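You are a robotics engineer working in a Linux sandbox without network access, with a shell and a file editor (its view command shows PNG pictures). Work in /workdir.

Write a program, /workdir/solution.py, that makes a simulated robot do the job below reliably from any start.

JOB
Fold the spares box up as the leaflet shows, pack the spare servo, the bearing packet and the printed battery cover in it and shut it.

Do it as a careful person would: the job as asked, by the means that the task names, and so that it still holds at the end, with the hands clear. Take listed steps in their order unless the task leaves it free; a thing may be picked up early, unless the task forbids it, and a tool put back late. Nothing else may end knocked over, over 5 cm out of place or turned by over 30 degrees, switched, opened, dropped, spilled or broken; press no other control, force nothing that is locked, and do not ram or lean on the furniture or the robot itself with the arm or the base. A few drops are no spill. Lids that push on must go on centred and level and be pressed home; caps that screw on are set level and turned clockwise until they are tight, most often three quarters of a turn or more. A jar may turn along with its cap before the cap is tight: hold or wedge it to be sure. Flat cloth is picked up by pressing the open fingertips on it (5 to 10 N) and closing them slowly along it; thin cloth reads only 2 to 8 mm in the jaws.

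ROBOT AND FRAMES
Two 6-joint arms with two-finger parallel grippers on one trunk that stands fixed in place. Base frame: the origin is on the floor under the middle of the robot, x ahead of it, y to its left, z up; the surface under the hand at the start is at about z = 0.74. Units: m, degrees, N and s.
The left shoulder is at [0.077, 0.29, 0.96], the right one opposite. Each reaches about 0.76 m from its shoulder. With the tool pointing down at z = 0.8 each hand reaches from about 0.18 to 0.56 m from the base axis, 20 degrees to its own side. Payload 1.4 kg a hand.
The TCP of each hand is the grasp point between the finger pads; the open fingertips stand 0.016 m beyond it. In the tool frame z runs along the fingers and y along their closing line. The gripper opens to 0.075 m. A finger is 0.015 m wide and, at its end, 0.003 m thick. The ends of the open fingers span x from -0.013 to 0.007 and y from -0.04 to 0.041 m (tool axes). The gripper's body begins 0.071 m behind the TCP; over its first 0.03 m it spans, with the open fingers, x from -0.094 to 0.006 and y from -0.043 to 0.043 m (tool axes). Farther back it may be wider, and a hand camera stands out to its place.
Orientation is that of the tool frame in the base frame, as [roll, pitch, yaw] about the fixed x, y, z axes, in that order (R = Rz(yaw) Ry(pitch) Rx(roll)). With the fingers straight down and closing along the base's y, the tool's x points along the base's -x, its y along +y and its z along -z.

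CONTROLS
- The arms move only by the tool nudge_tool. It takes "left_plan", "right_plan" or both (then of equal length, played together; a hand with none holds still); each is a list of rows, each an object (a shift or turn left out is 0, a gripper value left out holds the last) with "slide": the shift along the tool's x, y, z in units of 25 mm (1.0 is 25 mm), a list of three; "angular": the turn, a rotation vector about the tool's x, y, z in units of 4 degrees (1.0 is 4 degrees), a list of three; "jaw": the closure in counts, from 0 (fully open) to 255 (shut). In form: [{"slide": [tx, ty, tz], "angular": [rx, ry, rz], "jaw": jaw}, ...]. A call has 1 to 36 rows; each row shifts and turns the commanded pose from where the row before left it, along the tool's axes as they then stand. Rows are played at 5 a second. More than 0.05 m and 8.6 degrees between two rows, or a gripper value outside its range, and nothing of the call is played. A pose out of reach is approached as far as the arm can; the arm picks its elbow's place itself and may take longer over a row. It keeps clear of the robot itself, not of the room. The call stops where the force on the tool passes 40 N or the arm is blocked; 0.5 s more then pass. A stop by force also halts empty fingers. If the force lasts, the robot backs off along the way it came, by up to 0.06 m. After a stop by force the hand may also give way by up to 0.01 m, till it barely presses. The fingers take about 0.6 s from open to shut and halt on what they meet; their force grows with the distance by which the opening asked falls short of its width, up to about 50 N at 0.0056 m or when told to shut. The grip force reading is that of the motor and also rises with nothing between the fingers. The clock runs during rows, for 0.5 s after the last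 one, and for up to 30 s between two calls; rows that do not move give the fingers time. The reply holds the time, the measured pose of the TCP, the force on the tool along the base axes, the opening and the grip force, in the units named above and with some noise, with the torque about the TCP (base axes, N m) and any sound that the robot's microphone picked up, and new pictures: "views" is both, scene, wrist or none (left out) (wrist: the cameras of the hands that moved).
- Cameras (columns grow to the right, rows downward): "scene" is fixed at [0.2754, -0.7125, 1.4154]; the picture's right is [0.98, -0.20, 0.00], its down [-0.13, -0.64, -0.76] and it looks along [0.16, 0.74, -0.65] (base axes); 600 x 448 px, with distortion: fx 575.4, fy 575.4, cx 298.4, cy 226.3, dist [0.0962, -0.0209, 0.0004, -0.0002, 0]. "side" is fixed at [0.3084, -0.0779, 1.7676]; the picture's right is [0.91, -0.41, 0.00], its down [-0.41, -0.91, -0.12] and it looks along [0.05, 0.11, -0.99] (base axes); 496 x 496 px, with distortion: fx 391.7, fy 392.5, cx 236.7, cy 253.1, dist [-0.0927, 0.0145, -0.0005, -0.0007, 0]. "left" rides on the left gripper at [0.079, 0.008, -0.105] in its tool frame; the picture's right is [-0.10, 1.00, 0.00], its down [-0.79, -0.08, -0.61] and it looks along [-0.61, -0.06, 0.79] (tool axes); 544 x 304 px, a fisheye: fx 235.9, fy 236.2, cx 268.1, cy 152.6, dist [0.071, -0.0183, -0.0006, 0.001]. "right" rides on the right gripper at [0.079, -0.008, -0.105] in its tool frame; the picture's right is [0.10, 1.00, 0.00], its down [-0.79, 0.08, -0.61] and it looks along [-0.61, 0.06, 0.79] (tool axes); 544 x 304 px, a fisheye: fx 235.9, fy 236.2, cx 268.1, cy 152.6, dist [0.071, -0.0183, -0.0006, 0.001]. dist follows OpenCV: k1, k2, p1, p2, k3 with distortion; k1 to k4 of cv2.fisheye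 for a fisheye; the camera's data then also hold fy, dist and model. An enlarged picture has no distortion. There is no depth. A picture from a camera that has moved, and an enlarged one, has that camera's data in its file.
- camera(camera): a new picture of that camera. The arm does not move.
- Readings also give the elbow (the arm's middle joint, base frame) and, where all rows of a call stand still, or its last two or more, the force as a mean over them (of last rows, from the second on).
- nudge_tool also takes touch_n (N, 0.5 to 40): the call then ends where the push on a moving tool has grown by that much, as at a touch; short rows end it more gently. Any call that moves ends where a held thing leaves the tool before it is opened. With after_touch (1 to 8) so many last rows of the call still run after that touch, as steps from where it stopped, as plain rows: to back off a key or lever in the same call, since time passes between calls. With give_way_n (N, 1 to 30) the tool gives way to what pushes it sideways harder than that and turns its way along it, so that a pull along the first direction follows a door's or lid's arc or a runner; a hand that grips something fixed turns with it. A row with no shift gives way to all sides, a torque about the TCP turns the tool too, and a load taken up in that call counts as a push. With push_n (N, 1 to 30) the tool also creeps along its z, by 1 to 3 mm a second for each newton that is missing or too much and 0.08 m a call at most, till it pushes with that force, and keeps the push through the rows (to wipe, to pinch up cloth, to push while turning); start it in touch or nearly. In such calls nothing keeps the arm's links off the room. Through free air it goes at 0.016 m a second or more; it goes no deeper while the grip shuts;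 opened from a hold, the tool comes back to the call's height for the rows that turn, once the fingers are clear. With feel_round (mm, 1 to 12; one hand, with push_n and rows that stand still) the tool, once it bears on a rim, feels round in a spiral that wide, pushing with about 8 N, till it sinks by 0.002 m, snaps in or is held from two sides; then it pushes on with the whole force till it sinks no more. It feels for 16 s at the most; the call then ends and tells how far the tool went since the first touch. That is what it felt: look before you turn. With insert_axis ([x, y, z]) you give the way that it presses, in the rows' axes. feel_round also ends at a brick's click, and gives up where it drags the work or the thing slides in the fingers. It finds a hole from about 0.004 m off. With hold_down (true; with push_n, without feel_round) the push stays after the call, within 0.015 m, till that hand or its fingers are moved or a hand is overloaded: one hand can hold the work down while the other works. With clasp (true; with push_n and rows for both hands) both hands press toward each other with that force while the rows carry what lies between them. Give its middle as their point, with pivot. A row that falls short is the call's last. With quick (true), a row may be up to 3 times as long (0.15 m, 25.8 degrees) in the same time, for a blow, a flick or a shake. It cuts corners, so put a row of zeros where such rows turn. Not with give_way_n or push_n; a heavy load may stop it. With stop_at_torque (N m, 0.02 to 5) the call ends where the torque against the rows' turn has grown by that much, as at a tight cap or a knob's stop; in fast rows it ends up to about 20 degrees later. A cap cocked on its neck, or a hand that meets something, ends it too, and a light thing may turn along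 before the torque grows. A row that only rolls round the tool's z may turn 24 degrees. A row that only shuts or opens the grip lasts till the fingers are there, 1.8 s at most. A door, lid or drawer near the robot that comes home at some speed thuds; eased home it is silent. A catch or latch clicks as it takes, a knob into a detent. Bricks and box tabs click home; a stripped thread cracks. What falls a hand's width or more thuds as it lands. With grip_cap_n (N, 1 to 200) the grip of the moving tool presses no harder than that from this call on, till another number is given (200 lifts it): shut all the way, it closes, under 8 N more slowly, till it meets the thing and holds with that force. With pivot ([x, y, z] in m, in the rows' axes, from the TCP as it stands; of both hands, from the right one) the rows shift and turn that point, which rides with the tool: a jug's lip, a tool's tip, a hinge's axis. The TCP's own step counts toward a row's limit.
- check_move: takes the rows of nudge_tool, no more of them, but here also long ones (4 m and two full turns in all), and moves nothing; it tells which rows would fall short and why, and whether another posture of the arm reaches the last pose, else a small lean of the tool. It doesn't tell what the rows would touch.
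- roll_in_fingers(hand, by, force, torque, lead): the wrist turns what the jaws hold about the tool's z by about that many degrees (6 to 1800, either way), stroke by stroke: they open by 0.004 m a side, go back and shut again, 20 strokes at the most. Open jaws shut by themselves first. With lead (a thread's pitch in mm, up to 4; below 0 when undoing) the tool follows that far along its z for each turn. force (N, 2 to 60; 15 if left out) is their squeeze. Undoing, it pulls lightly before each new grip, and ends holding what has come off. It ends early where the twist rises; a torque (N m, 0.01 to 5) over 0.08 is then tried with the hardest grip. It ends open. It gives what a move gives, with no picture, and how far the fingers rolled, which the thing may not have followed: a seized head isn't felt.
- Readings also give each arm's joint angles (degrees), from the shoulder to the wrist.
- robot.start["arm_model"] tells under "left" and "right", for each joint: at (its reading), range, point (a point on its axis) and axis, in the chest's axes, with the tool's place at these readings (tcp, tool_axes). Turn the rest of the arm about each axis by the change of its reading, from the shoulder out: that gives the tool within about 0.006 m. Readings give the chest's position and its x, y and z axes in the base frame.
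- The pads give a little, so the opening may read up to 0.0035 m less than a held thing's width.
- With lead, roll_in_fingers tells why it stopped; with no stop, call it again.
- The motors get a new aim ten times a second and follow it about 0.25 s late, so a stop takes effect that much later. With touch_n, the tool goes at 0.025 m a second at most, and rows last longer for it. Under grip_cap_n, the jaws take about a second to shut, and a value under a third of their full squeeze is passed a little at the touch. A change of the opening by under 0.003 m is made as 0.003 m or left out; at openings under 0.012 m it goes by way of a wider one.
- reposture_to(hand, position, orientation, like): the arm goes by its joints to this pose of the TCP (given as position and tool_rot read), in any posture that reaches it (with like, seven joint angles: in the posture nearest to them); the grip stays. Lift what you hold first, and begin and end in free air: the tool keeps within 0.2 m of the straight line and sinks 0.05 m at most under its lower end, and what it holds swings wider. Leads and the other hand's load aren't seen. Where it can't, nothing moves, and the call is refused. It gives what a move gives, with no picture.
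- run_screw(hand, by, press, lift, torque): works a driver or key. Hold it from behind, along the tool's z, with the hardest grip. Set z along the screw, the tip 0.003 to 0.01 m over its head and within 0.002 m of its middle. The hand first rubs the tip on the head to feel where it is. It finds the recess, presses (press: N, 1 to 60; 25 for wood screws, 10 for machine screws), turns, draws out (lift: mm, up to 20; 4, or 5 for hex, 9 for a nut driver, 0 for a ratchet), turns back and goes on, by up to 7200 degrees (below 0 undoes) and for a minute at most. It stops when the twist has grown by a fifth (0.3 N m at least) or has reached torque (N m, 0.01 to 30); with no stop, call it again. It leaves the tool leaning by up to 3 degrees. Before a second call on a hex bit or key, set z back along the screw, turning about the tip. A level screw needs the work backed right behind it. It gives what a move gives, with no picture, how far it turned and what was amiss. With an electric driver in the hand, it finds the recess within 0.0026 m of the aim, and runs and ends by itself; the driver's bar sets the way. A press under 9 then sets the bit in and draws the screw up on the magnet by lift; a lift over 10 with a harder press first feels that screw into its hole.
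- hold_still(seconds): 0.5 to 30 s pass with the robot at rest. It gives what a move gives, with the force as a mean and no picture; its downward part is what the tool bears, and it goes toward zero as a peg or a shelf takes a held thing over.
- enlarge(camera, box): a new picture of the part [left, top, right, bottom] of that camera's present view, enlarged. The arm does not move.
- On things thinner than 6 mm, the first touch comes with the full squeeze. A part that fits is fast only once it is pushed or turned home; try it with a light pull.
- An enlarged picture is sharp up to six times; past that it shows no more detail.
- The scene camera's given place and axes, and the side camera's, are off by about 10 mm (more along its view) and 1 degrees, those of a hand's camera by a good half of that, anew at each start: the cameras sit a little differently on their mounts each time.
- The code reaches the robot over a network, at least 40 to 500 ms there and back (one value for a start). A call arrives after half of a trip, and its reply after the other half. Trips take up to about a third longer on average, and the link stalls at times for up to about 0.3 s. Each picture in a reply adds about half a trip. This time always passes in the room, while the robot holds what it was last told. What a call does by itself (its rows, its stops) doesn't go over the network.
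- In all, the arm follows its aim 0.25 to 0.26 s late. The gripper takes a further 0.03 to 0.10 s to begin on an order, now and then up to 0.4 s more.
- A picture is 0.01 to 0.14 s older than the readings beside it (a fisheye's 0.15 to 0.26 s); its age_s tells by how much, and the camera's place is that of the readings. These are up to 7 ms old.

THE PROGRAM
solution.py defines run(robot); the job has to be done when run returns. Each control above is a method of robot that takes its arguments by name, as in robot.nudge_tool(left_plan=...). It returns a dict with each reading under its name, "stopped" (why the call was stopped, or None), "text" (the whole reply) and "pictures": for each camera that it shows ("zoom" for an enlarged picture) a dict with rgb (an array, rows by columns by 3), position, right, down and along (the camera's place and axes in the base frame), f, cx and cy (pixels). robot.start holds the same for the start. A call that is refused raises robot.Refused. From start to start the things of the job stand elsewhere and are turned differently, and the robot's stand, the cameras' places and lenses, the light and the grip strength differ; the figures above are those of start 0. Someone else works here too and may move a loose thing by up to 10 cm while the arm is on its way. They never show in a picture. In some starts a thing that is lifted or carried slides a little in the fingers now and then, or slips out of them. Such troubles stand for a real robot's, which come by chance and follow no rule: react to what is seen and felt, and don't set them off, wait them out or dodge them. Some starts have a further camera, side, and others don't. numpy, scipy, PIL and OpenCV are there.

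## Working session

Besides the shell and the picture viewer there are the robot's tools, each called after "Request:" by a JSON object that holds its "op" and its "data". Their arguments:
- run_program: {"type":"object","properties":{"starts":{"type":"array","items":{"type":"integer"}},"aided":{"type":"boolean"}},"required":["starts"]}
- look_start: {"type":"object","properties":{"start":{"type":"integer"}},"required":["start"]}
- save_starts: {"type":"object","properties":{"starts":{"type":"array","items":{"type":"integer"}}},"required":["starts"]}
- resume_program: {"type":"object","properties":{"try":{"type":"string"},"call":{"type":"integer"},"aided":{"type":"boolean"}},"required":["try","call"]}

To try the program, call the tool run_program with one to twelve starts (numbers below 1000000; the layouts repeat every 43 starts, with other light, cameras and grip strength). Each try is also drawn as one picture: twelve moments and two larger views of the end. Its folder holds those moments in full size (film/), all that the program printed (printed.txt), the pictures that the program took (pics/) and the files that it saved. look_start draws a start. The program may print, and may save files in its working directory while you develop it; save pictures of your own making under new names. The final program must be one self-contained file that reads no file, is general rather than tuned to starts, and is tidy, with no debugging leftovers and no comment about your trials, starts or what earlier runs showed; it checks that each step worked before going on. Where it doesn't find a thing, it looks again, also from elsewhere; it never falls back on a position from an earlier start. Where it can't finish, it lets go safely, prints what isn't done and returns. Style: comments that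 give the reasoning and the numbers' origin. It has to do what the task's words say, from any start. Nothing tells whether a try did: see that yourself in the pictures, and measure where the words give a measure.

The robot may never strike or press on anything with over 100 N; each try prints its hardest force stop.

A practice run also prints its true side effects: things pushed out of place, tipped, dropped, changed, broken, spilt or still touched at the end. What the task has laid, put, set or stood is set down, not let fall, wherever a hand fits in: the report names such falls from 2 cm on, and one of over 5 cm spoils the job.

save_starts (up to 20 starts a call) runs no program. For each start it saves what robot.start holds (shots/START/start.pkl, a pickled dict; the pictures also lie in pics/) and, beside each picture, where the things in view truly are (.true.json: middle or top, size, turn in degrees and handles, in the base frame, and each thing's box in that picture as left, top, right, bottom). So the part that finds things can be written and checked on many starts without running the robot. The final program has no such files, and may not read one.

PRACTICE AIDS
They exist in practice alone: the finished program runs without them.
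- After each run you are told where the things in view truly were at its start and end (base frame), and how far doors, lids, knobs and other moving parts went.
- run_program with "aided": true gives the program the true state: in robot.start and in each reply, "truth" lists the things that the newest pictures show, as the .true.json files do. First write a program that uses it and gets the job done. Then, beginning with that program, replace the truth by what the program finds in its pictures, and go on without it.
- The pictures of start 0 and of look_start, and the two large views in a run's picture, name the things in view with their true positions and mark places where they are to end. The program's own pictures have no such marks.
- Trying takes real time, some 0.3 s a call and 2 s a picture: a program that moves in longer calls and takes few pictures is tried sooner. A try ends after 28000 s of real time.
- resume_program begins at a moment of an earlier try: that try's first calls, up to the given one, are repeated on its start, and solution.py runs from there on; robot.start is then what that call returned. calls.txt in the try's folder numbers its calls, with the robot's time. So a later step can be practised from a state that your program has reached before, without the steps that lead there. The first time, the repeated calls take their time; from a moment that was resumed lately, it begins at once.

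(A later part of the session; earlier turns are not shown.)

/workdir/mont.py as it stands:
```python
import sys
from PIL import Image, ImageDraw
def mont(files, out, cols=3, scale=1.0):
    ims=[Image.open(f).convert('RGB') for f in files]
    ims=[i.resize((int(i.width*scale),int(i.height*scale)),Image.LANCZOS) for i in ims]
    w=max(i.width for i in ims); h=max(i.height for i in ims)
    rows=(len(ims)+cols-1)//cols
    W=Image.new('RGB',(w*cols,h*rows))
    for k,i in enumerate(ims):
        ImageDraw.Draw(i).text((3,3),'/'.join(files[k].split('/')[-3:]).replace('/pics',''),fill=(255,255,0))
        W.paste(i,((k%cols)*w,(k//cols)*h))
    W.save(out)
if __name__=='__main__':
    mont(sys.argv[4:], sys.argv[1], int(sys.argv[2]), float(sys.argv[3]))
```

View /tmp/a.png

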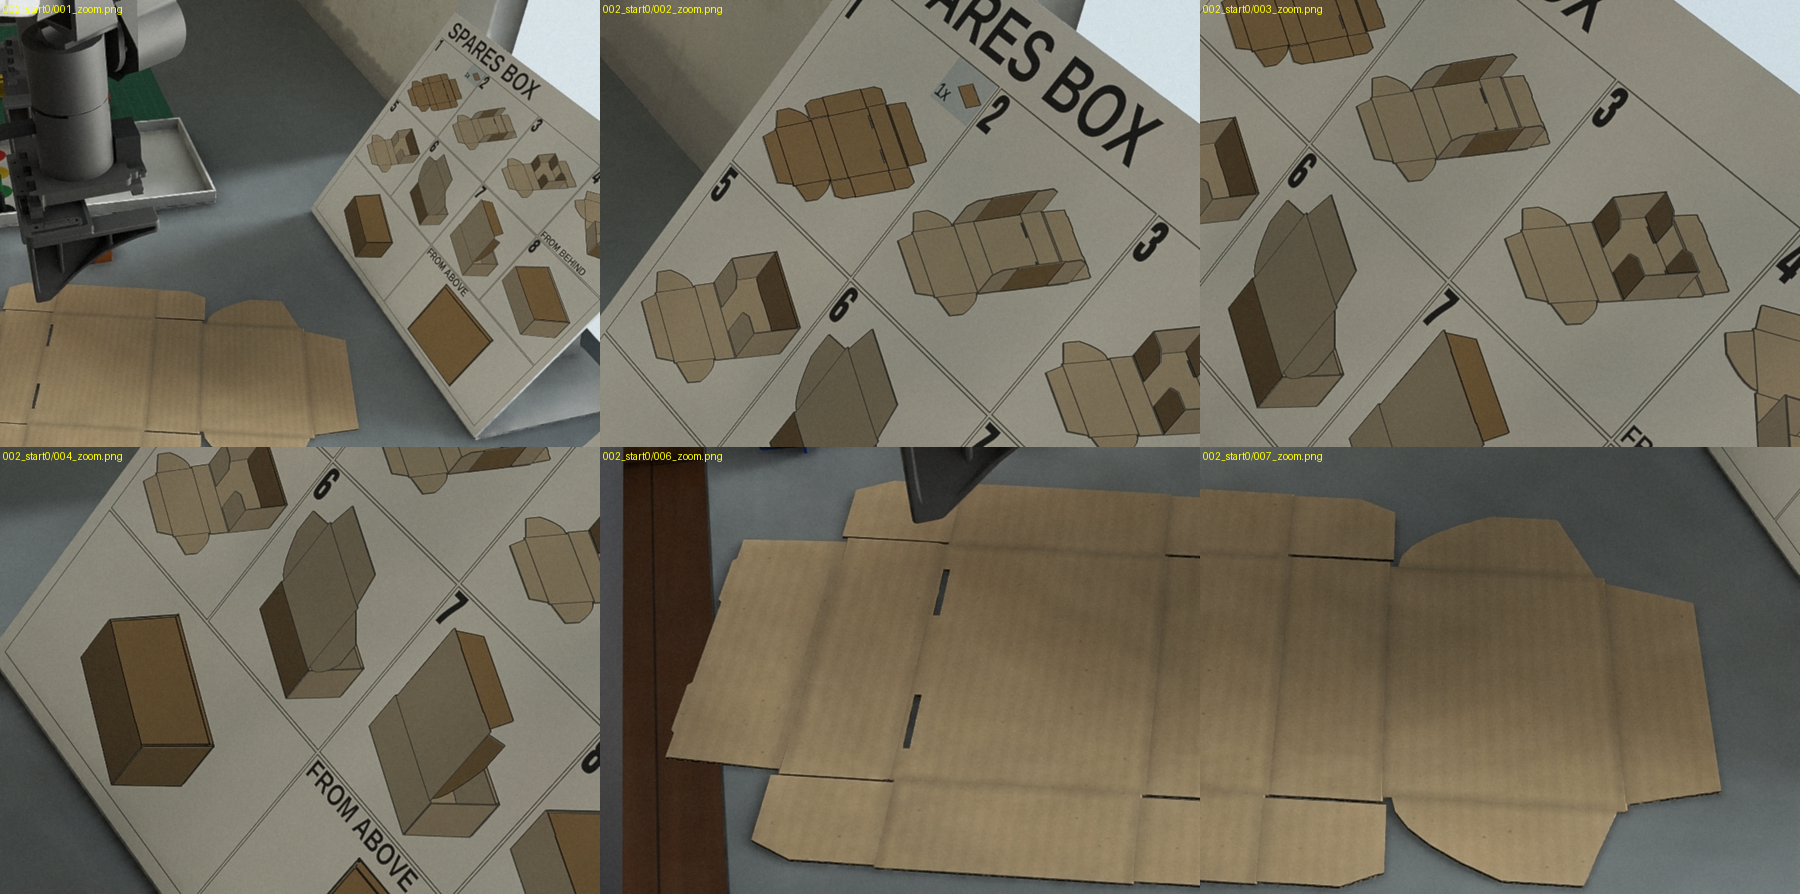

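```bash
cd /workdir; cat > solution.py <<'EOF'
def run(robot):
    for b in ([0,0,200,150],[0,100,200,250],[0,20,100,95],[60,0,160,75],[120,0,220,75],[0,90,100,165],[60,70,160,145],[120,40,220,115],[60,140,160,215],[130,90,230,165]):
        robot.enlarge(camera="scene", box=b)
EOF
```

```text
(no output)
```

Request:
{"op": "run_program", "data": {"starts": [6], "aided": true}}

```text
start 6: the program ran to its end; ended at 3 s after 10 calls; force stops 0; side effects: none; picture: runs/003_start6/film.png
truly, at the start (base frame, m): spares box middle [0.373, 0.037, 0.741], turned -91.0 degrees; spare servo middle [0.334, 0.242, 0.75], turned -49.0 degrees; spares box inside top [0.374, 0.037, 0.742], turned -91.0 degrees; bearing packet middle [0.511, 0.222, 0.749], turned 95.0 degrees; printed battery cover middle [0.392, -0.167, 0.749], turned 151.0 degrees; spares box right front ear middle [0.281, -0.074, 0.741], turned to -0.0 degrees (shut 90.0, open 0.0); spares box left side middle [0.375, 0.15, 0.741], turned to -0.0 degrees (shut 90.0, open 0.0); spares box left front ear middle [0.286, 0.152, 0.741], turned to -0.0 degrees (shut 90.0, open 0.0); spares box right side middle [0.37, -0.076, 0.741], turned to -0.0 degrees (shut 90.0, open 0.0); spares box front wall middle [0.284, 0.039, 0.741], turned to -0.0 degrees (shut 90.0, open 0.0); spares box wall top middle [0.254, 0.04, 0.741], turned to -0.0 degrees (shut 90.0, open 0.0); spares box inner wall middle [0.225, 0.04, 0.741], turned to -0.0 degrees (shut 90.0, open 0.0); spares box left back ear middle [0.464, 0.148, 0.741], turned to 0.0 degrees (shut 90.0, open 0.0); white tray middle [0.465, 0.405, 0.758], turned -90.0 degrees; spares box right back ear middle [0.459, -0.077,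 0.741], turned to 0.0 degrees (shut 90.0, open 0.0); orange plug middle [0.345, -0.262, 0.746], turned -90.0 degrees
truly, at the end (base frame, m): spares box middle [0.373, 0.037, 0.741], turned -91.0 degrees; spare servo middle [0.334, 0.242, 0.75], turned -49.0 degrees; spares box inside top [0.374, 0.037, 0.742], turned -91.0 degrees; bearing packet middle [0.511, 0.222, 0.749], turned 95.0 degrees; printed battery cover middle [0.392, -0.167, 0.749], turned 151.0 degrees; spares box right front ear middle [0.281, -0.074, 0.741], turned to -0.0 degrees (shut 90.0, open 0.0); spares box left side middle [0.375, 0.15, 0.741], turned to -0.0 degrees (shut 90.0, open 0.0); spares box left front ear middle [0.286, 0.152, 0.741], turned to -0.0 degrees (shut 90.0, open 0.0); spares box right side middle [0.37, -0.076, 0.741], turned to -0.0 degrees (shut 90.0, open 0.0); spares box front wall middle [0.284, 0.039, 0.741], turned to -0.0 degrees (shut 90.0, open 0.0); spares box wall top middle [0.254, 0.04, 0.741], turned to -0.0 degrees (shut 90.0, open 0.0); spares box inner wall middle [0.225, 0.04, 0.741], turned to -0.0 degrees (shut 90.0, open 0.0); spares box left back ear middle [0.464, 0.148, 0.741], turned to 0.0 degrees (shut 90.0, open 0.0); white tray middle [0.465, 0.405, 0.758], turned -90.0 degrees; spares box right back ear middle [0.459, -0.077, 0.741], turned to 0.0 degrees (shut 90.0, open 0.0); orange plug middle [0.345, -0.262, 0.746], turned -90.0 degrees
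truly, parts that move: spares box right front ear turns from 90 (shut) to 0 (open) degrees: -0 at the start, -0 to -0 on the way, -0 at the end; spares box left side turns from 90 (shut) to 0 (open) degrees: -0 at the start, -0 to -0 on the way, -0 at the end; spares box left front ear turns from 90 (shut) to 0 (open) degrees: -0 at the start, -0 to -0 on the way, -0 at the end; spares box right side turns from 90 (shut) to 0 (open) degrees: -0 at the start, -0 to -0 on the way, -0 at the end; spares box front wall turns from 90 (shut) to 0 (open) degrees: -0 at the start, -0 to -0 on the way, -0 at the end; spares box wall top turns from 90 (shut) to 0 (open) degrees: -0 at the start, -0 to -0 on the way, -0 at the end; spares box inner wall turns from 90 (shut) to 0 (open) degrees: -0 at the start, -0 to -0 on the way, -0 at the end; spares box left back ear turns from 90 (shut) to 0 (open) degrees: 0 at the start, 0 to 0 on the way, 0 at the end
```

```bash
cd /workdir; python3 mont.py /tmp/a.png 3 1 runs/003_start6/pics/00[3-9]_zoom.png runs/003_start6/pics/010_zoom.png
```

```text
(no output)
```

View /tmp/a.png

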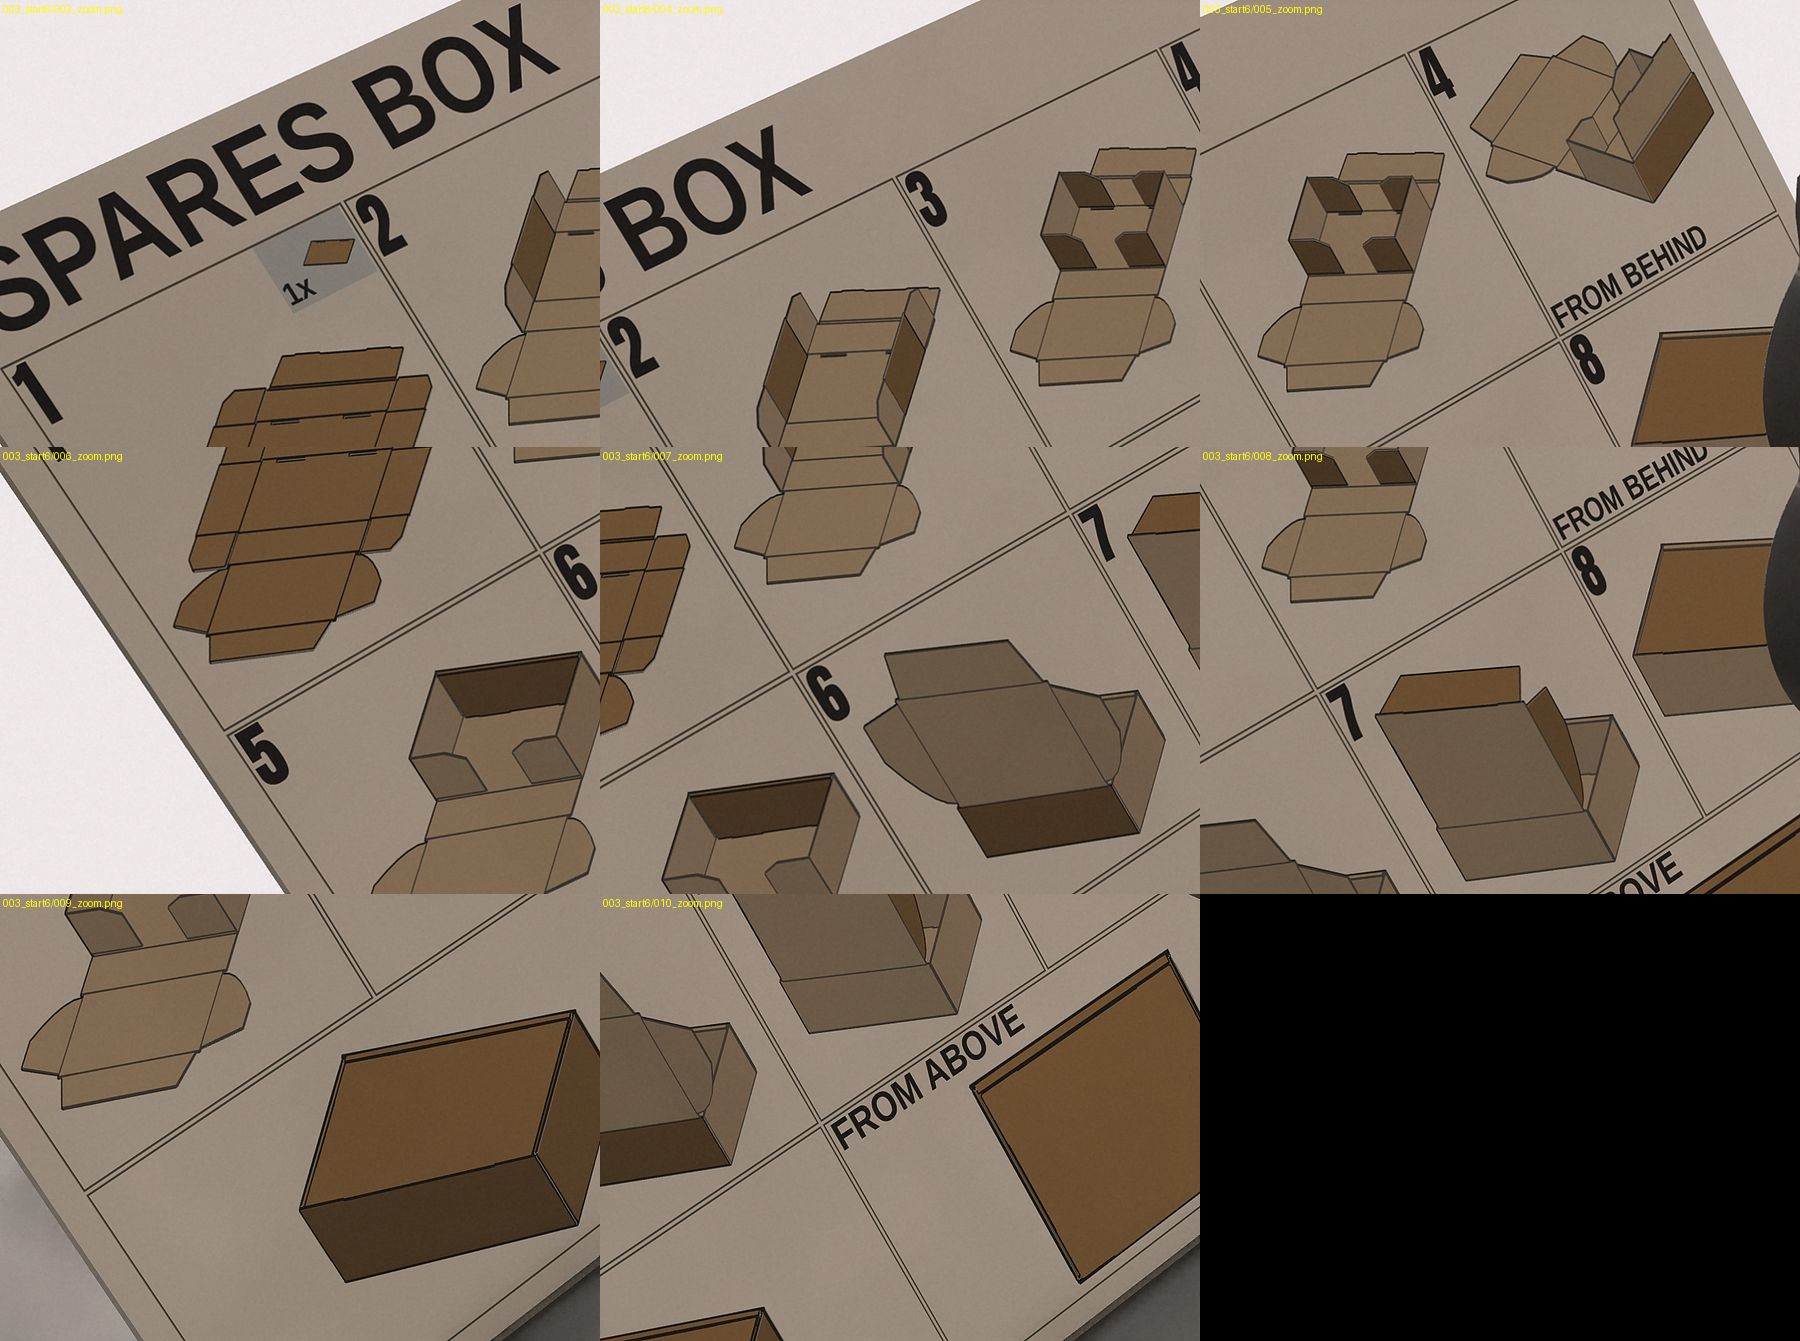

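```bash
mkdir -p /workdir/dev; cd /workdir; cat > dev/lib0.py <<'EOF'
import numpy as np, cv2, json, pickle
from scipy.spatial.transform import Rotation as Rot
np.set_printoptions(precision=4, suppress=True, linewidth=160)
A=np.array
def rpy(r): return Rot.from_euler('xyz', r, degrees=True).as_matrix()
def rv(v): return Rot.from_rotvec(v).as_matrix()
def logR(R): return Rot.from_matrix(R).as_rotvec()
def Rx(a): return rv(A([np.radians(a),0,0]))
def Ry(a): return rv(A([0,np.radians(a),0]))
def Rz(a): return rv(A([0,0,np.radians(a)]))
DOWN=np.diag([-1.,1,-1])
def pose(r,h): return A(r[h+'_position']), rpy(r[h+'_tool_rot'])
def rows_between(p,R,p1,R1,n=None,step=0.03,ang=7.0):
    w=logR(R.T@R1)
    if n is None: n=max(1,int(np.ceil(max(np.linalg.norm(p1-p)/step,np.degrees(np.linalg.norm(w))/ang))))
    out=[]
    for k in range(n):
        Rk=R@rv(w*k/n)
        out.append({'slide':list(map(float,Rk.T@(p1-p)/n/0.025)),'angular':list(map(float,np.degrees(w)/n/4))})
    return out
EOF
cat > dev/e1.py <<'EOF'
def run(robot):
    r=robot.start
    def show(tag,r,h='right'):
        print(tag,r['t'],r[h+'_position'],r[h+'_tool_rot'],r[h+'_wrist_force'],r[h+'_joint angles'],r[h+'_gripper_width'],r['stopped'])
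    show('start',r)
    for i in range(3):
        r=robot.nudge_tool(right_plan=[{}]); show('zero',r)
    print(r['text']); print(r.keys())
    for i in range(6):
        r=robot.nudge_tool(right_plan=[{'slide':[0,0,0.04]}]); show('down1mm',r)
    for i in range(6):
        r=robot.nudge_tool(right_plan=[{'slide':[0,0.04,0]}]); show('y1mm',r)
    for i in range(3):
        r=robot.nudge_tool(right_plan=[{'slide':[0,0,1]}]); show('down25',r)
    for i in range(3):
        r=robot.nudge_tool(right_plan=[{'slide':[0,0,-1]}]); show('up25',r)
    for i in range(3):
        r=robot.nudge_tool(right_plan=[{'slide':[-1,0,0]}]); show('fwd25',r)
    for i in range(3):
        r=robot.nudge_tool(right_plan=[{'slide':[1,0,0]}]); show('back25',r)
    p,R=pose(r,'right')
    for k,(yaw,jaw) in enumerate([(0,0),(0,255),(90,255),(90,0),(-60,0)]):
        p,R=pose(r,'right')
        rows=rows_between(p,R,A([0.36,-0.12,0.85]),Rz(yaw)@DOWN)
        rows[0]['jaw']=jaw
        r=robot.nudge_tool(right_plan=rows+[{}]*3,views='wrist'); show('pose',r)
        robot.enlarge(camera='scene',box=[130,50,410,260])
    print(robot.check_move(right_plan=[{'slide':[-20,0,0]}])['text'])
EOF
cat dev/lib0.py dev/e1.py > solution.py
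```

```text
(no output)
```

Request:
{"op": "run_program", "data": {"starts": [0]}}

```text
start 0: the program ran to its end; ended at 48 s after 38 calls; force stops 0; side effects: none; picture: runs/004_start0/film.png
truly, at the start (base frame, m): spares box middle [0.364, -0.033, 0.741], turned -106.0 degrees; spare servo middle [0.254, 0.191, 0.75], turned -93.0 degrees; spares box inside top [0.365, -0.034, 0.742], turned -106.0 degrees; bearing packet middle [0.397, 0.179, 0.749], turned -88.0 degrees; printed battery cover middle [0.354, -0.241, 0.749], turned -85.0 degrees; spares box left front ear middle [0.31, 0.1, 0.741], turned to -0.0 degrees (shut 90.0, open 0.0); spares box left side middle [0.395, 0.075, 0.741], turned to -0.0 degrees (shut 90.0, open 0.0); spares box right side middle [0.332, -0.142, 0.741], turned to -0.0 degrees (shut 90.0, open 0.0); spares box right front ear middle [0.247, -0.117, 0.741], turned to -0.0 degrees (shut 90.0, open 0.0); spares box front wall middle [0.278, -0.009, 0.741], turned to -0.0 degrees (shut 90.0, open 0.0); spares box wall top middle [0.25, 0.0, 0.741], turned to -0.0 degrees (shut 90.0, open 0.0); spares box inner wall middle [0.222, 0.008, 0.741], turned to -0.0 degrees (shut 90.0, open 0.0); spares box right back ear middle [0.417, -0.166, 0.741], turned to 0.0 degrees (shut 90.0, open 0.0); spares box left back ear middle [0.48, 0.05, 0.741], turned to 0.0 degrees (shut 90.0, open 0.0); spares box back wall middle [0.449, -0.058, 0.741], turned to -0.0 degrees (shut 90.0, open 0.0); orange plug middle [0.295, -0.312, 0.746], turned -90.0 degrees
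truly, at the end (base frame, m): spares box middle [0.364, -0.033, 0.741], turned -106.0 degrees; spare servo middle [0.254, 0.191, 0.75], turned -93.0 degrees; spares box inside top [0.365, -0.034, 0.742], turned -106.0 degrees; bearing packet middle [0.397, 0.179, 0.749], turned -88.0 degrees; printed battery cover middle [0.354, -0.241, 0.749], turned -85.0 degrees; spares box right side middle [0.332, -0.142, 0.741], turned to -0.0 degrees (shut 90.0, open 0.0); spares box right back ear middle [0.417, -0.166, 0.741], turned to 0.0 degrees (shut 90.0, open 0.0); spares box back wall middle [0.449, -0.058, 0.741], turned to -0.0 degrees (shut 90.0, open 0.0); spares box right front ear middle [0.247, -0.117, 0.741], turned to -0.0 degrees (shut 90.0, open 0.0); spares box front wall middle [0.278, -0.009, 0.741], turned to -0.0 degrees (shut 90.0, open 0.0); spares box wall top middle [0.25, 0.0, 0.741], turned to -0.0 degrees (shut 90.0, open 0.0); spares box right lid wing middle [0.506, -0.182, 0.741], turned to 0.0 degrees (shut 90.0, open 0.0); spares box lid middle [0.532, -0.082, 0.741], turned to -0.0 degrees (shut 90.0, open 0.0); spares box left front ear middle [0.31, 0.1, 0.741], turned to -0.0 degrees (shut 90.0, open 0.0); spares box inner wall middle [0.222, 0.008, 0.741], turned to -0.0 degrees (shut 90.0, open 0.0); spares box left side middle [0.395, 0.075, 0.741], turned to -0.0 degrees (shut 90.0, open 0.0)
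truly, parts that move: spares box left front ear turns from 90 (shut) to 0 (open) degrees: -0 at the start, -0 to -0 on the way, -0 at the end; spares box left side turns from 90 (shut) to 0 (open) degrees: -0 at the start, -0 to -0 on the way, -0 at the end; spares box right side turns from 90 (shut) to 0 (open) degrees: -0 at the start, -0 to -0 on the way, -0 at the end; spares box right front ear turns from 90 (shut) to 0 (open) degrees: -0 at the start, -0 to -0 on the way, -0 at the end; spares box front wall turns from 90 (shut) to 0 (open) degrees: -0 at the start, -0 to -0 on the way, -0 at the end; spares box wall top turns from 90 (shut) to 0 (open) degrees: -0 at the start, -0 to -0 on the way, -0 at the end; spares box inner wall turns from 90 (shut) to 0 (open) degrees: -0 at the start, -0 to -0 on the way, -0 at the end; spares box right back ear turns from 90 (shut) to 0 (open) degrees: 0 at the start, 0 to 0 on the way, 0 at the end
ne
y1mm 15.7 [0.3033, -0.1306, 0.9722] [179.3, -0.1, -179.9] [-3.0, -1.6, -0.9] [30.2, 13.2, 0.0, 91.6, 75.0, 89.3, 30.1] 0.0749 None
down25 16.8 [0.3058, -0.1289, 0.9508] [178.8, 0.7, -179.9] [-2.5, -0.7, 0.3] [30.2, 13.3, 0.0, 96.3, 69.3, 89.3, 30.1] 0.0749 None
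down25 17.8 [0.306, -0.1276, 0.9255] [178.9, 0.5, -179.9] [1.8, 1.4, 0.2] [30.4, 14.5, 0.0, 100.6, 64.0, 89.3, 30.3] 0.0749 None
down25 18.9 [0.3063, -0.1268, 0.9001] [178.9, 0.5, -179.9] [1.0, 0.4, 1.5] [30.5, 15.9, 0.0, 104.7, 58.4, 89.3, 30.3] 0.0749 None
up25 19.9 [0.3053, -0.1282, 0.9154] [179.5, -0.5, -179.9] [0.4, -0.5, -0.7] [30.4, 15.8, 0.0, 101.4, 63.0, 89.3, 30.3] 0.0749 None
up25 21.0 [0.3069, -0.1273, 0.9402] [179.4, -0.4, -179.9] [0.3, 0.0, -0.6] [30.4, 15.1, 0.0, 96.6, 68.4, 89.3, 30.2] 0.0749 None
up25 22.1 [0.3069, -0.1278, 0.9645] [179.5, -0.4, -179.9] [0.5, -0.3, -0.9] [30.3, 14.6, 0.0, 91.7, 73.8, 89.3, 30.2] 0.0749 None
fwd25 23.1 [0.3299, -0.1251, 0.973] [178.7, 0.9, 179.9] [-3.1, -1.7, -1.3] [28.8, 17.9, 0.0, 85.2, 75.5, 89.3, 28.9] 0.0749 None
fwd25 24.2 [0.3546, -0.1242, 0.9737] [178.9, 0.8, 179.9] [-3.5, -2.1, -1.8] [27.1, 23.3, 0.0, 77.8, 77.7, 89.3, 27.2] 0.0749 None
fwd25 25.2 [0.3803, -0.1243, 0.9727] [178.9, 0.9, 179.8] [-3.6, -1.9, -0.9] [25.5, 28.9, 0.0, 69.7, 80.1, 89.4, 25.6] 0.0749 None
back25 26.3 [0.3559, -0.1275, 0.9652] [179.8, -0.9, -179.9] [3.7, 0.9, 1.4] [26.7, 25.1, 0.0, 77.3, 78.3, 89.4, 26.6] 0.0749 None
back25 27.4 [0.3303, -0.1263, 0.9688] [179.6, -0.7, -179.8] [2.9, 1.9, 1.4] [28.6, 19.6, 0.0, 84.2, 76.5, 89.3, 28.4] 0.0749 None
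back25 28.4 [0.3055, -0.1266, 0.9681] [179.6, -0.7, -179.8] [4.3, 1.7, 0.7] [30.6, 14.7, 0.0, 90.7, 75.0, 89.3, 30.4] 0.0749 None
pose 30.9 [0.3615, -0.1164, 0.857] [179.1, 0.8, 179.7] [-0.3, 0.0, 1.8] [27.8, 29.8, 0.0, 95.2, 53.9, 89.6, 28.1] 0.0749 None
pose 33.2 [0.3606, -0.1196, 0.8506] [179.8, 0.1, -180.0] [-0.1, -0.2, 0.5] [27.6, 30.7, 0.0, 95.4, 53.7, 89.9, 27.6] 0.0 None
pose 38.0 [0.3578, -0.1243, 0.8419] [179.0, -1.1, -90.4] [0.4, 0.8, -0.8] [36.5, 29.3, 0.0, 100.0, 52.2, 90.3, -53.1] 0.0 None
pose 40.3 [0.3596, -0.1219, 0.8483] [179.8, -0.4, -89.9] [0.2, 0.4, -0.3] [36.6, 28.2, 0.0, 100.0, 52.1, 90.2, -53.5] 0.0749 None
pose 46.9 [0.3602, -0.1175, 0.8524] [179.6, 0.1, 120.9] [2.1, 1.6, -0.1] [24.2, 23.4, 0.0, 106.0, 50.2, 90.1, 83.3] 0.0749 None
right hand would fall short: row 1 (row 1: joint 4 at its end (1 is at the shoulder); short by 0.154 m and 0.0 degrees; no clear posture reaches the last pose from here)
```

```bash
cd /workdir; head -40 runs/004_start0/printed.txt; python3 mont.py /tmp/a.png 3 1 runs/004_start0/pics/*_zoom.png  $(ls runs/004_start0/pics/*_right.png | tail -4)
```

```text
start 0.0 [0.3057, -0.133, 0.9765] [179.1, 0.2, -180.0] [-0.4, 0.5, -1.0] [29.6, 13.1, 0.0, 90.8, 75.6, 89.3, 29.6] 0.0749 None
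zero 0.9 [0.3057, -0.1331, 0.9765] [179.1, 0.2, -180.0] [0.0, -0.7, -0.5] [29.6, 13.1, 0.0, 90.8, 75.6, 89.3, 29.6] 0.0749 None
zero 2.0 [0.3057, -0.1331, 0.9765] [179.1, 0.2, -180.0] [0.6, -0.4, -0.5] [29.6, 13.1, 0.0, 90.8, 75.6, 89.3, 29.6] 0.0749 None
zero 3.0 [0.3057, -0.1331, 0.9765] [179.1, 0.2, -180.0] [-0.5, -0.8, -0.6] [29.6, 13.1, 0.0, 90.8, 75.6, 89.3, 29.6] 0.0749 None
t: 3.0
left_position: [0.3097, 0.133, 0.9516]
left_tool_rot: [179.7, 0.9, -180.0]
left_wrist_force: [0.8, -0.4, 0.2]
left_mean force: [0.27, 0.16, -0.08]
left_moment: [0.02, 0.01, -0.02]
left_gripper_width: 0.0749
left_finger_force: 0.0
left_joint angles: [30.0, 14.1, 0.0, 95.0, 70.3, 90.7, 30.0]
left_elbow: [0.1331, 0.258, 1.216]
right_position: [0.3057, -0.1331, 0.9765]
right_tool_rot: [179.1, 0.2, -180.0]
right_wrist_force: [-0.5, -0.8, -0.6]
right_mean force: [-0.22, 0.27, 0.2]
right_moment: [0.01, 0.01, -0.01]
right_gripper_width: 0.0749
right_finger_force: 0.0
right_joint angles: [29.6, 13.1, 0.0, 90.8, 75.6, 89.3, 29.6]
right_elbow: [0.129, -0.261, 1.2169]
right joints allow a turn about the tool's z of: [90.0, -150.0]
chest position: [-0.0001, -0.0001, 0.9598]
chest axes: [[1.0, 0.0, 0.0], [0.0, 1.0, 0.0], [0.0, 0.0, 1.0]]
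dict_keys(['stopped', 'text', 't', 'left_position', 'left_tool_rot', 'left_wrist_force', 'left_mean force', 'left_moment', 'left_gripper_width', 'left_finger_force', 'left_joint angles', 'left_elbow', 'right_position', 'right_tool_rot', 'right_wrist_force', 'right_mean force', 'right_moment', 'right_gripper_width', 'right_finger_force', 'right_joint angles', 'right_elbow', "right joints allow a turn about the tool's z of", 'chest position', 'chest axes', 'pictures'])
down1mm 4.1 [0.3058, -0.1331, 0.9764] [179.1, 0.2, -180.0] [-0.5, 0.2, -0.7] [29.6, 13.1, 0.0, 90.8, 75.6, 89.3, 29.6] 0.0749 None
down1mm 5.1 [0.3058, -0.1331, 0.9763] [179.1, 0.2, -180.0] [1.9, 0.6, 1.0] [29.6, 13.1, 0.0, 90.8, 75.5, 89.3, 29.6] 0.0749 None
down1mm 6.2 [0.3053, -0.1333, 0.9754] [179.2, 0.1, -180.0] [1.0, 0.8, 0.5] [29.6, 13.1, 0.0, 91.0, 75.4, 89.3, 29.6] 0.0749 None
down1mm 7.3 [0.3055, -0.1326, 0.9744] [179.2, 0.1, -180.0] [0.5, -0.6, 1.7] [29.7, 13.1, 0.0, 91.1, 75.2, 89.3, 29.6] 0.0749 None
down1mm 8.3 [0.3057, -0.1331, 0.9745] [179.2, 0.1, -180.0] [1.3, 0.5, 0.8] [29.6, 13.1, 0.0, 91.1, 75.2, 89.3, 29.6] 0.0749 None
down1mm 9.3 [0.3049, -0.1336, 0.9726] [179.3, -0.1, -180.0] [1.3, 0.3, 0.1] [29.6, 13.1, 0.0, 91.7, 74.9, 89.3, 29.6] 0.0749 None
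y1mm 10.4 [0.3047, -0.1332, 0.9726] [179.3, -0.1, -180.0] [0.1, -1.2, 0.4] [29.7, 13.1, 0.0, 91.6, 74.9, 89.3, 29.6] 0.0749 None
y1mm 11.4 [0.3041, -0.1328, 0.9723] [179.3, -0.1, -179.9] [-2.5, -2.4, -1.1] [29.8, 13.1, 0.0, 91.6, 74.9, 89.3, 29.7] 0.0749 None
y1mm 12.5 [0.304, -0.1326, 0.9723] [179.3, -0.1, -179.9] [0.3, -1.4, 0.8] [29.8, 13.1, 0.0, 91.6, 74.9, 89.3, 29.8] 0.0749 None
y1mm 13.6 [0.3038, -0.1315, 0.9726] [179.3, -0.1, -179.9] [-0.8, -0.1, 0.0] [30.0, 13.1, 0.0, 91.6, 74.9, 89.3, 29.9] 0.0749 None
y1mm 14.6 [0.3034, -0.1308, 0.9725] [179.3, -0.1, -179.9] [-1.3, -0.8, 1.0] [30.2, 13.1, 0.0, 91.6, 74.9, 89.3, 30.0] 0.0749 None
y1mm 15.7 [0.3033, -0.1306, 0.9722] [179.3, -0.1, -179.9] [-3.0, -1.6, -0.9] [30.2, 13.2, 0.0, 91.6, 75.0, 89.3, 30.1] 0.0749 None
down25 16.8 [0.3058, -0.1289, 0.9508] [178.8, 0.7, -179.9] [-2.5, -0.7, 0.3] [30.2, 13.3, 0.0, 96.3, 69.3, 89.3, 30.1] 0.0749 None
```

View /tmp/a.png

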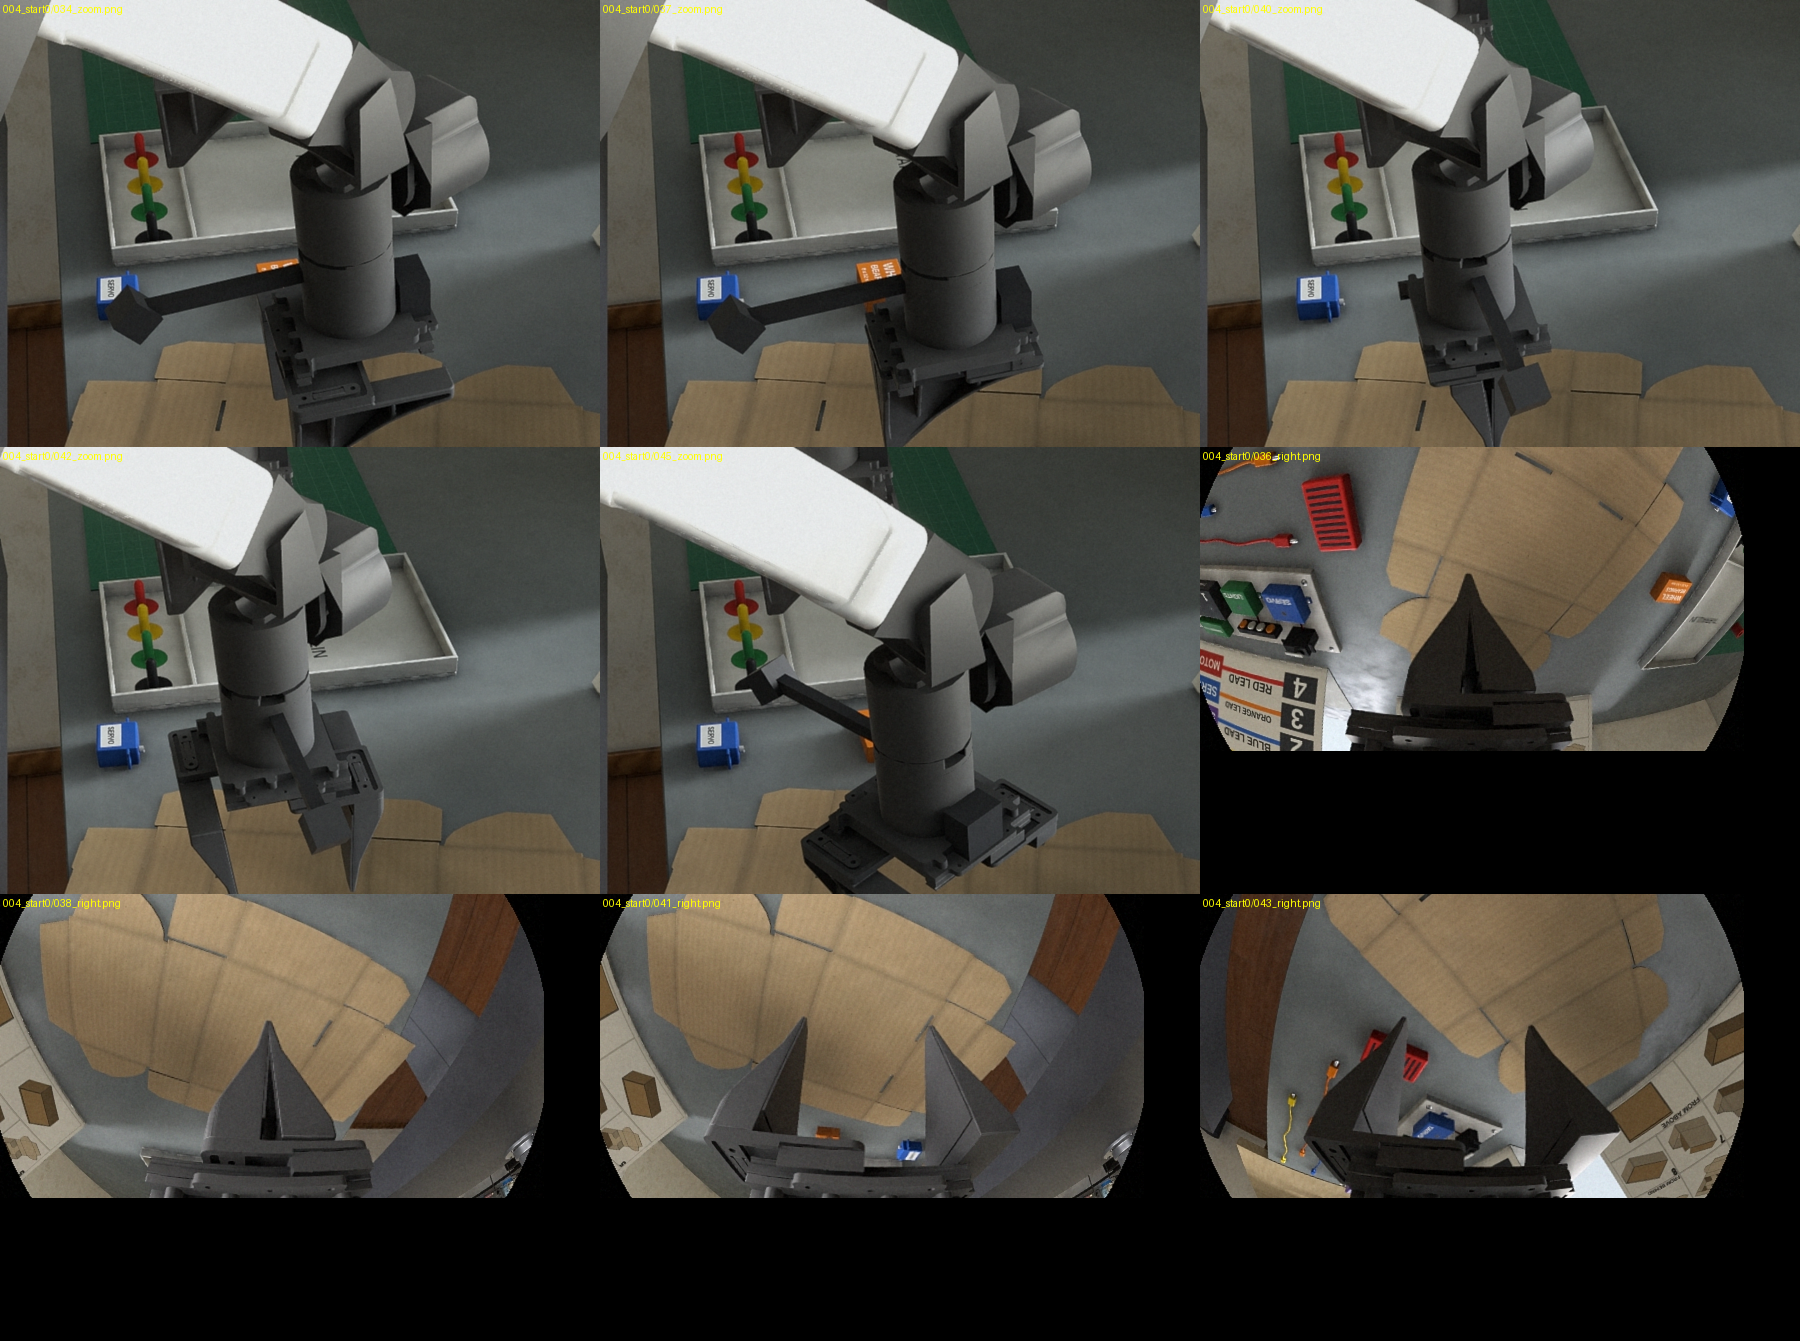

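```bash
cd /workdir; cat >> dev/lib0.py <<'EOF'

class Kin:
    def __init__(s,m):
        idx=[0,1,3,4,5,6]
        s.at=A(m['at'])[idx]; s.rng=A(m['range'])[idx]
        s.pt=A(m['point'])[idx]+[0,0,0.96]; s.ax=A(m['axis'])[idx]
        s.ax/=np.linalg.norm(s.ax,axis=1)[:,None]
        s.p0=A(m['tcp'])+[0,0,0.96]; s.R0=Rot.from_matrix(A(m['tool_axes']).T).as_matrix()
    def fk(s,q,full=False):
        R=np.eye(3); t=np.zeros(3); pts=[];axs=[]
        for i in range(6):
            pts.append(R@s.pt[i]+t); axs.append(R@s.ax[i])
            Ri=rv(s.ax[i]*np.radians(q[i]-s.at[i]))
            t=t+R@(s.pt[i]-Ri@s.pt[i]); R=R@Ri
        p=R@s.p0+t
        if full: return p,R@s.R0,A(pts),A(axs)
        return p,R@s.R0
    def jac(s,q):
        p,R,pts,axs=s.fk(q,True)
        return np.vstack([np.cross(axs,p-pts).T,axs.T])
    def ik(s,p,R,q=None,it=40):
        q=s.at.copy() if q is None else A(q,float)
        for _ in range(it):
            p1,R1,pts,axs=s.fk(q,True)
            e=np.r_[p-p1,0.2*logR(R@R1.T)]
            if np.linalg.norm(e)<1e-5: break
            J=np.vstack([np.cross(axs,p1-pts).T,0.2*axs.T])
            dq=np.degrees(np.linalg.solve(J.T@J+1e-4*np.eye(6),J.T@e))
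            q=np.clip(q+dq*min(1,25/np.abs(dq).max()),s.rng[:,0],s.rng[:,1])
        return q,np.linalg.norm(e)
def q6(r,h): return A(r[h+'_joint angles'])[[0,1,3,4,5,6]]

class Bot:
    def __init__(s,robot,cmd=None):
        s.robot=robot; s.r=robot.start
        s.cmd=cmd or {h:pose(s.r,h) for h in ('left','right')}
        s.truth={}
        s.note(s.r)
    def note(s,r):
        for t in r.get('truth',[]) or []: s.truth[t['name']]=t
    def path(s,left=None,right=None,step=0.02,ang=6.0,settle=0,jaw={},**kw):
        """left/right: list of (p,R) waypoints, equal length"""
        W={h:w for h,w in (('left',left),('right',right)) if w is not None}
        W={h:([w] if isinstance(w,tuple) else w) for h,w in W.items()}
        rows={h:[] for h in W}
        for k in range(len(next(iter(W.values())))):
            n=max(len(rows_between(*s.cmd[h],*W[h][k],step=step,ang=ang)) for h in W)
            for h in W:
                rows[h]+=rows_between(*s.cmd[h],*W[h][k],n=n); s.cmd[h]=(A(W[h][k][0],float),W[h][k][1])
        for h in W:
            rows[h]+=[{} for _ in range(settle)]
            if h in jaw: rows[h][0]['jaw']=jaw[h]
        N=len(next(iter(rows.values())))
        views=kw.pop('views','none')
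        for a in range(0,N,36):
            k2=dict(kw)
            if a+36>=N and views!='none': k2['views']=views
            s.r=s.robot.nudge_tool(**{h+'_plan':rows[h][a:a+36] for h in W},**k2)
            s.note(s.r)
            if s.r['stopped']:
                print('STOPPED',s.r['stopped'])
                for h in W: s.cmd[h]=pose(s.r,h)
                break
        return s.r
    def show(s,tag,hands=('left','right')):
        for h in hands:
            p,R=pose(s.r,h); pc,Rc=s.cmd[h]
            print(f"{tag} t={s.r['t']} {h} p={p} lag_mm={np.round((pc-p)*1e3,1)} rlag={np.round(np.degrees(logR(Rc@R.T)),1)} F={s.r[h+'_wrist_force']} w={s.r[h+'_gripper_width']}")
    def cam(s,c):
        r=s.robot.camera(camera=c); s.note(r); return r
    def zoom(s,c,box):
        r=s.robot.enlarge(camera=c,box=[int(v) for v in box]); s.note(r); return r
    def angles(s,tag=''):
        print(tag,'ANG',{n.replace('spares box ',''):t['now'] for n,t in s.truth.items() if 'now' in t and abs(t['now'])>0.4}, s.truth['spares box']['centre'],s.truth['spares box']['yaw'],s.truth['spares box']['tilt'])
EOF
cat > dev/k1.py <<'EOF'
exec(open('dev/lib0.py').read())
d=pickle.load(open('shots/0/start.pkl','rb'))
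K=Kin(d['arm_model']['right'])
print(K.fk(K.at)); print(K.fk([24.2,23.4,106.0,50.2,90.1,83.3]))
along=A([0.1551,0.7448,-0.649]); right=A([0.979,-0.2039,0]); down=np.cross(along,right)
for nm,R in [('y',np.c_[np.cross(along,right),along,right]),('-y',np.c_[-np.cross(along,right),-along,right]),('x',np.c_[along,np.cross(right,along),right]),('-x',np.c_[-along,-np.cross(right,along),right])]:
    print(nm,K.ik(A([0.45,-0.15,0.95]),R))
# workspace: tilt ranges at table height
for x in (0.2,0.3,0.4,0.5,0.6):
  for y in (-0.15,0,0.15):
    ok=[t for t in range(-90,91,5) if K.ik(A([x,y,0.77]),Ry(-t)@DOWN)[1]<1e-3]
    ok2=[t for t in range(-90,91,5) if K.ik(A([x,y,0.77]),Rx(t)@DOWN)[1]<1e-3]
    print(x,y,'fwd tilt',ok[:1],ok[-1:],'side tilt(+ points left)',ok2[:1],ok2[-1:])
EOF
python3 dev/k1.py
```

```text
(array([ 0.3058, -0.133 ,  0.9763]), array([[-1.    , -0.0003,  0.0028],
       [-0.0002,  0.9999,  0.0149],
       [-0.0028,  0.0149, -0.9999]]))
(array([ 0.3604, -0.1174,  0.8527]), array([[-0.5135,  0.858 ,  0.0071],
       [ 0.8581,  0.5135,  0.0013],
       [-0.0025,  0.0068, -1.    ]]))
y (array([ 42.2747,  22.1272, 142.8496, -74.9748, 144.0432, -40.4664]), np.float64(5.890613829318622e-07))
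-y (array([ 33.5297,  38.3326, 157.1808, -88.    , 132.8939, 118.    ]), np.float64(0.15109081211540157))
x (array([ 34.447 ,  17.1847, 154.4019, -81.5863, 136.2157,  49.5329]), np.float64(6.38819381940198e-06))
-x (array([  42.9082,   38.652 ,  141.19  ,  -88.    ,  144.795 , -118.    ]), np.float64(0.04065786905529476))
0.2 -0.15 fwd tilt [-70] [75] side tilt(+ points left) [-65] [90]
0.2 0 fwd tilt [-55] [80] side tilt(+ points left) [-35] [65]
0.2 0.15 fwd tilt [-25] [80] side tilt(+ points left) [-10] [75]
0.3 -0.15 fwd tilt [-45] [65] side tilt(+ points left) [-55] [85]
0.3 0 fwd tilt [-35] [85] side tilt(+ points left) [-30] [80]
0.3 0.15 fwd tilt [0] [90] side tilt(+ points left) [0] [85]
0.4 -0.15 fwd tilt [-25] [70] side tilt(+ points left) [-45] [85]
0.4 0 fwd tilt [-10] [85] side tilt(+ points left) [-15] [85]
0.4 0.15 fwd tilt [25] [90] side tilt(+ points left) [20] [90]
0.5 -0.15 fwd tilt [-5] [75] side tilt(+ points left) [-15] [85]
0.5 0 fwd tilt [10] [85] side tilt(+ points left) [20] [90]
0.5 0.15 fwd tilt [45] [90] side tilt(+ points left) [55] [90]
0.6 -0.15 fwd tilt [20] [85] side tilt(+ points left) [] []
0.6 0 fwd tilt [35] [90] side tilt(+ points left) [] []
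0.6 0.15 fwd tilt [75] [90] side tilt(+ points left) [] []
```

```bash
cd /workdir; cat >> dev/lib0.py <<'EOF'

def project(c,P):
    P=np.atleast_2d(P); M=A([c['right'],c['down'],c['along']]); X=(P-c['position'])@M.T
    fx=c['f']; fy=c.get('fy',fx); d=c.get('dist')
    if c.get('model')=='fisheye':
        r=np.hypot(X[:,0],X[:,1]); th=np.arctan2(r,X[:,2]); t2=th*th
        s=th*(1+t2*(d[0]+t2*(d[1]+t2*(d[2]+t2*d[3]))))/np.maximum(r,1e-9)
        x,y=X[:,0]*s,X[:,1]*s
    else:
        x,y=X[:,0]/X[:,2],X[:,1]/X[:,2]
        if d is not None:
            r2=x*x+y*y; k=1+r2*(d[0]+r2*(d[1]+r2*d[4]))
            x,y=x*k+2*d[2]*x*y+d[3]*(r2+2*x*x),y*k+d[2]*(r2+2*y*y)+2*d[3]*x*y
    return np.c_[fx*x+c['cx'],fy*y+c['cy']]
def zoom_at(b,cam,P,half):
    c=b.robot.start['pictures'].get(cam) or b.cams[cam]
    u,v=project(c,P)[0]; H,W=c['rgb'].shape[:2]; hv=half*H/W
    u=np.clip(u,half,W-half); v=np.clip(v,hv,H-hv)
    return b.zoom(cam,[u-half,v-hv,u+half,v+hv])
EOF
cat > dev/e2.py <<'EOF'
def run(robot):
    b=Bot(robot)
    along=A([0.1551,0.7448,-0.649]); right=A([0.979,-0.2039,0])
    along/=np.linalg.norm(along); right-=along*(right@along); right/=np.linalg.norm(right)
    b.path(left=(A([0.3,0.3,1.0]),DOWN))
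    P=A([0.46,-0.15,0.95])
    for R in (np.c_[np.cross(along,right),along,right],np.c_[along,np.cross(right,along),right]):
        for jaw in (255,0):
            b.path(right=(P,R),jaw={'right':jaw},settle=4); b.show('p',['right'])
            zoom_at(b,'scene',P-0.04*right,70)
            if jaw: zoom_at(b,'scene',P-0.12*right,150)
EOF
cat dev/lib0.py dev/e2.py > solution.py
```

```text
(no output)
```

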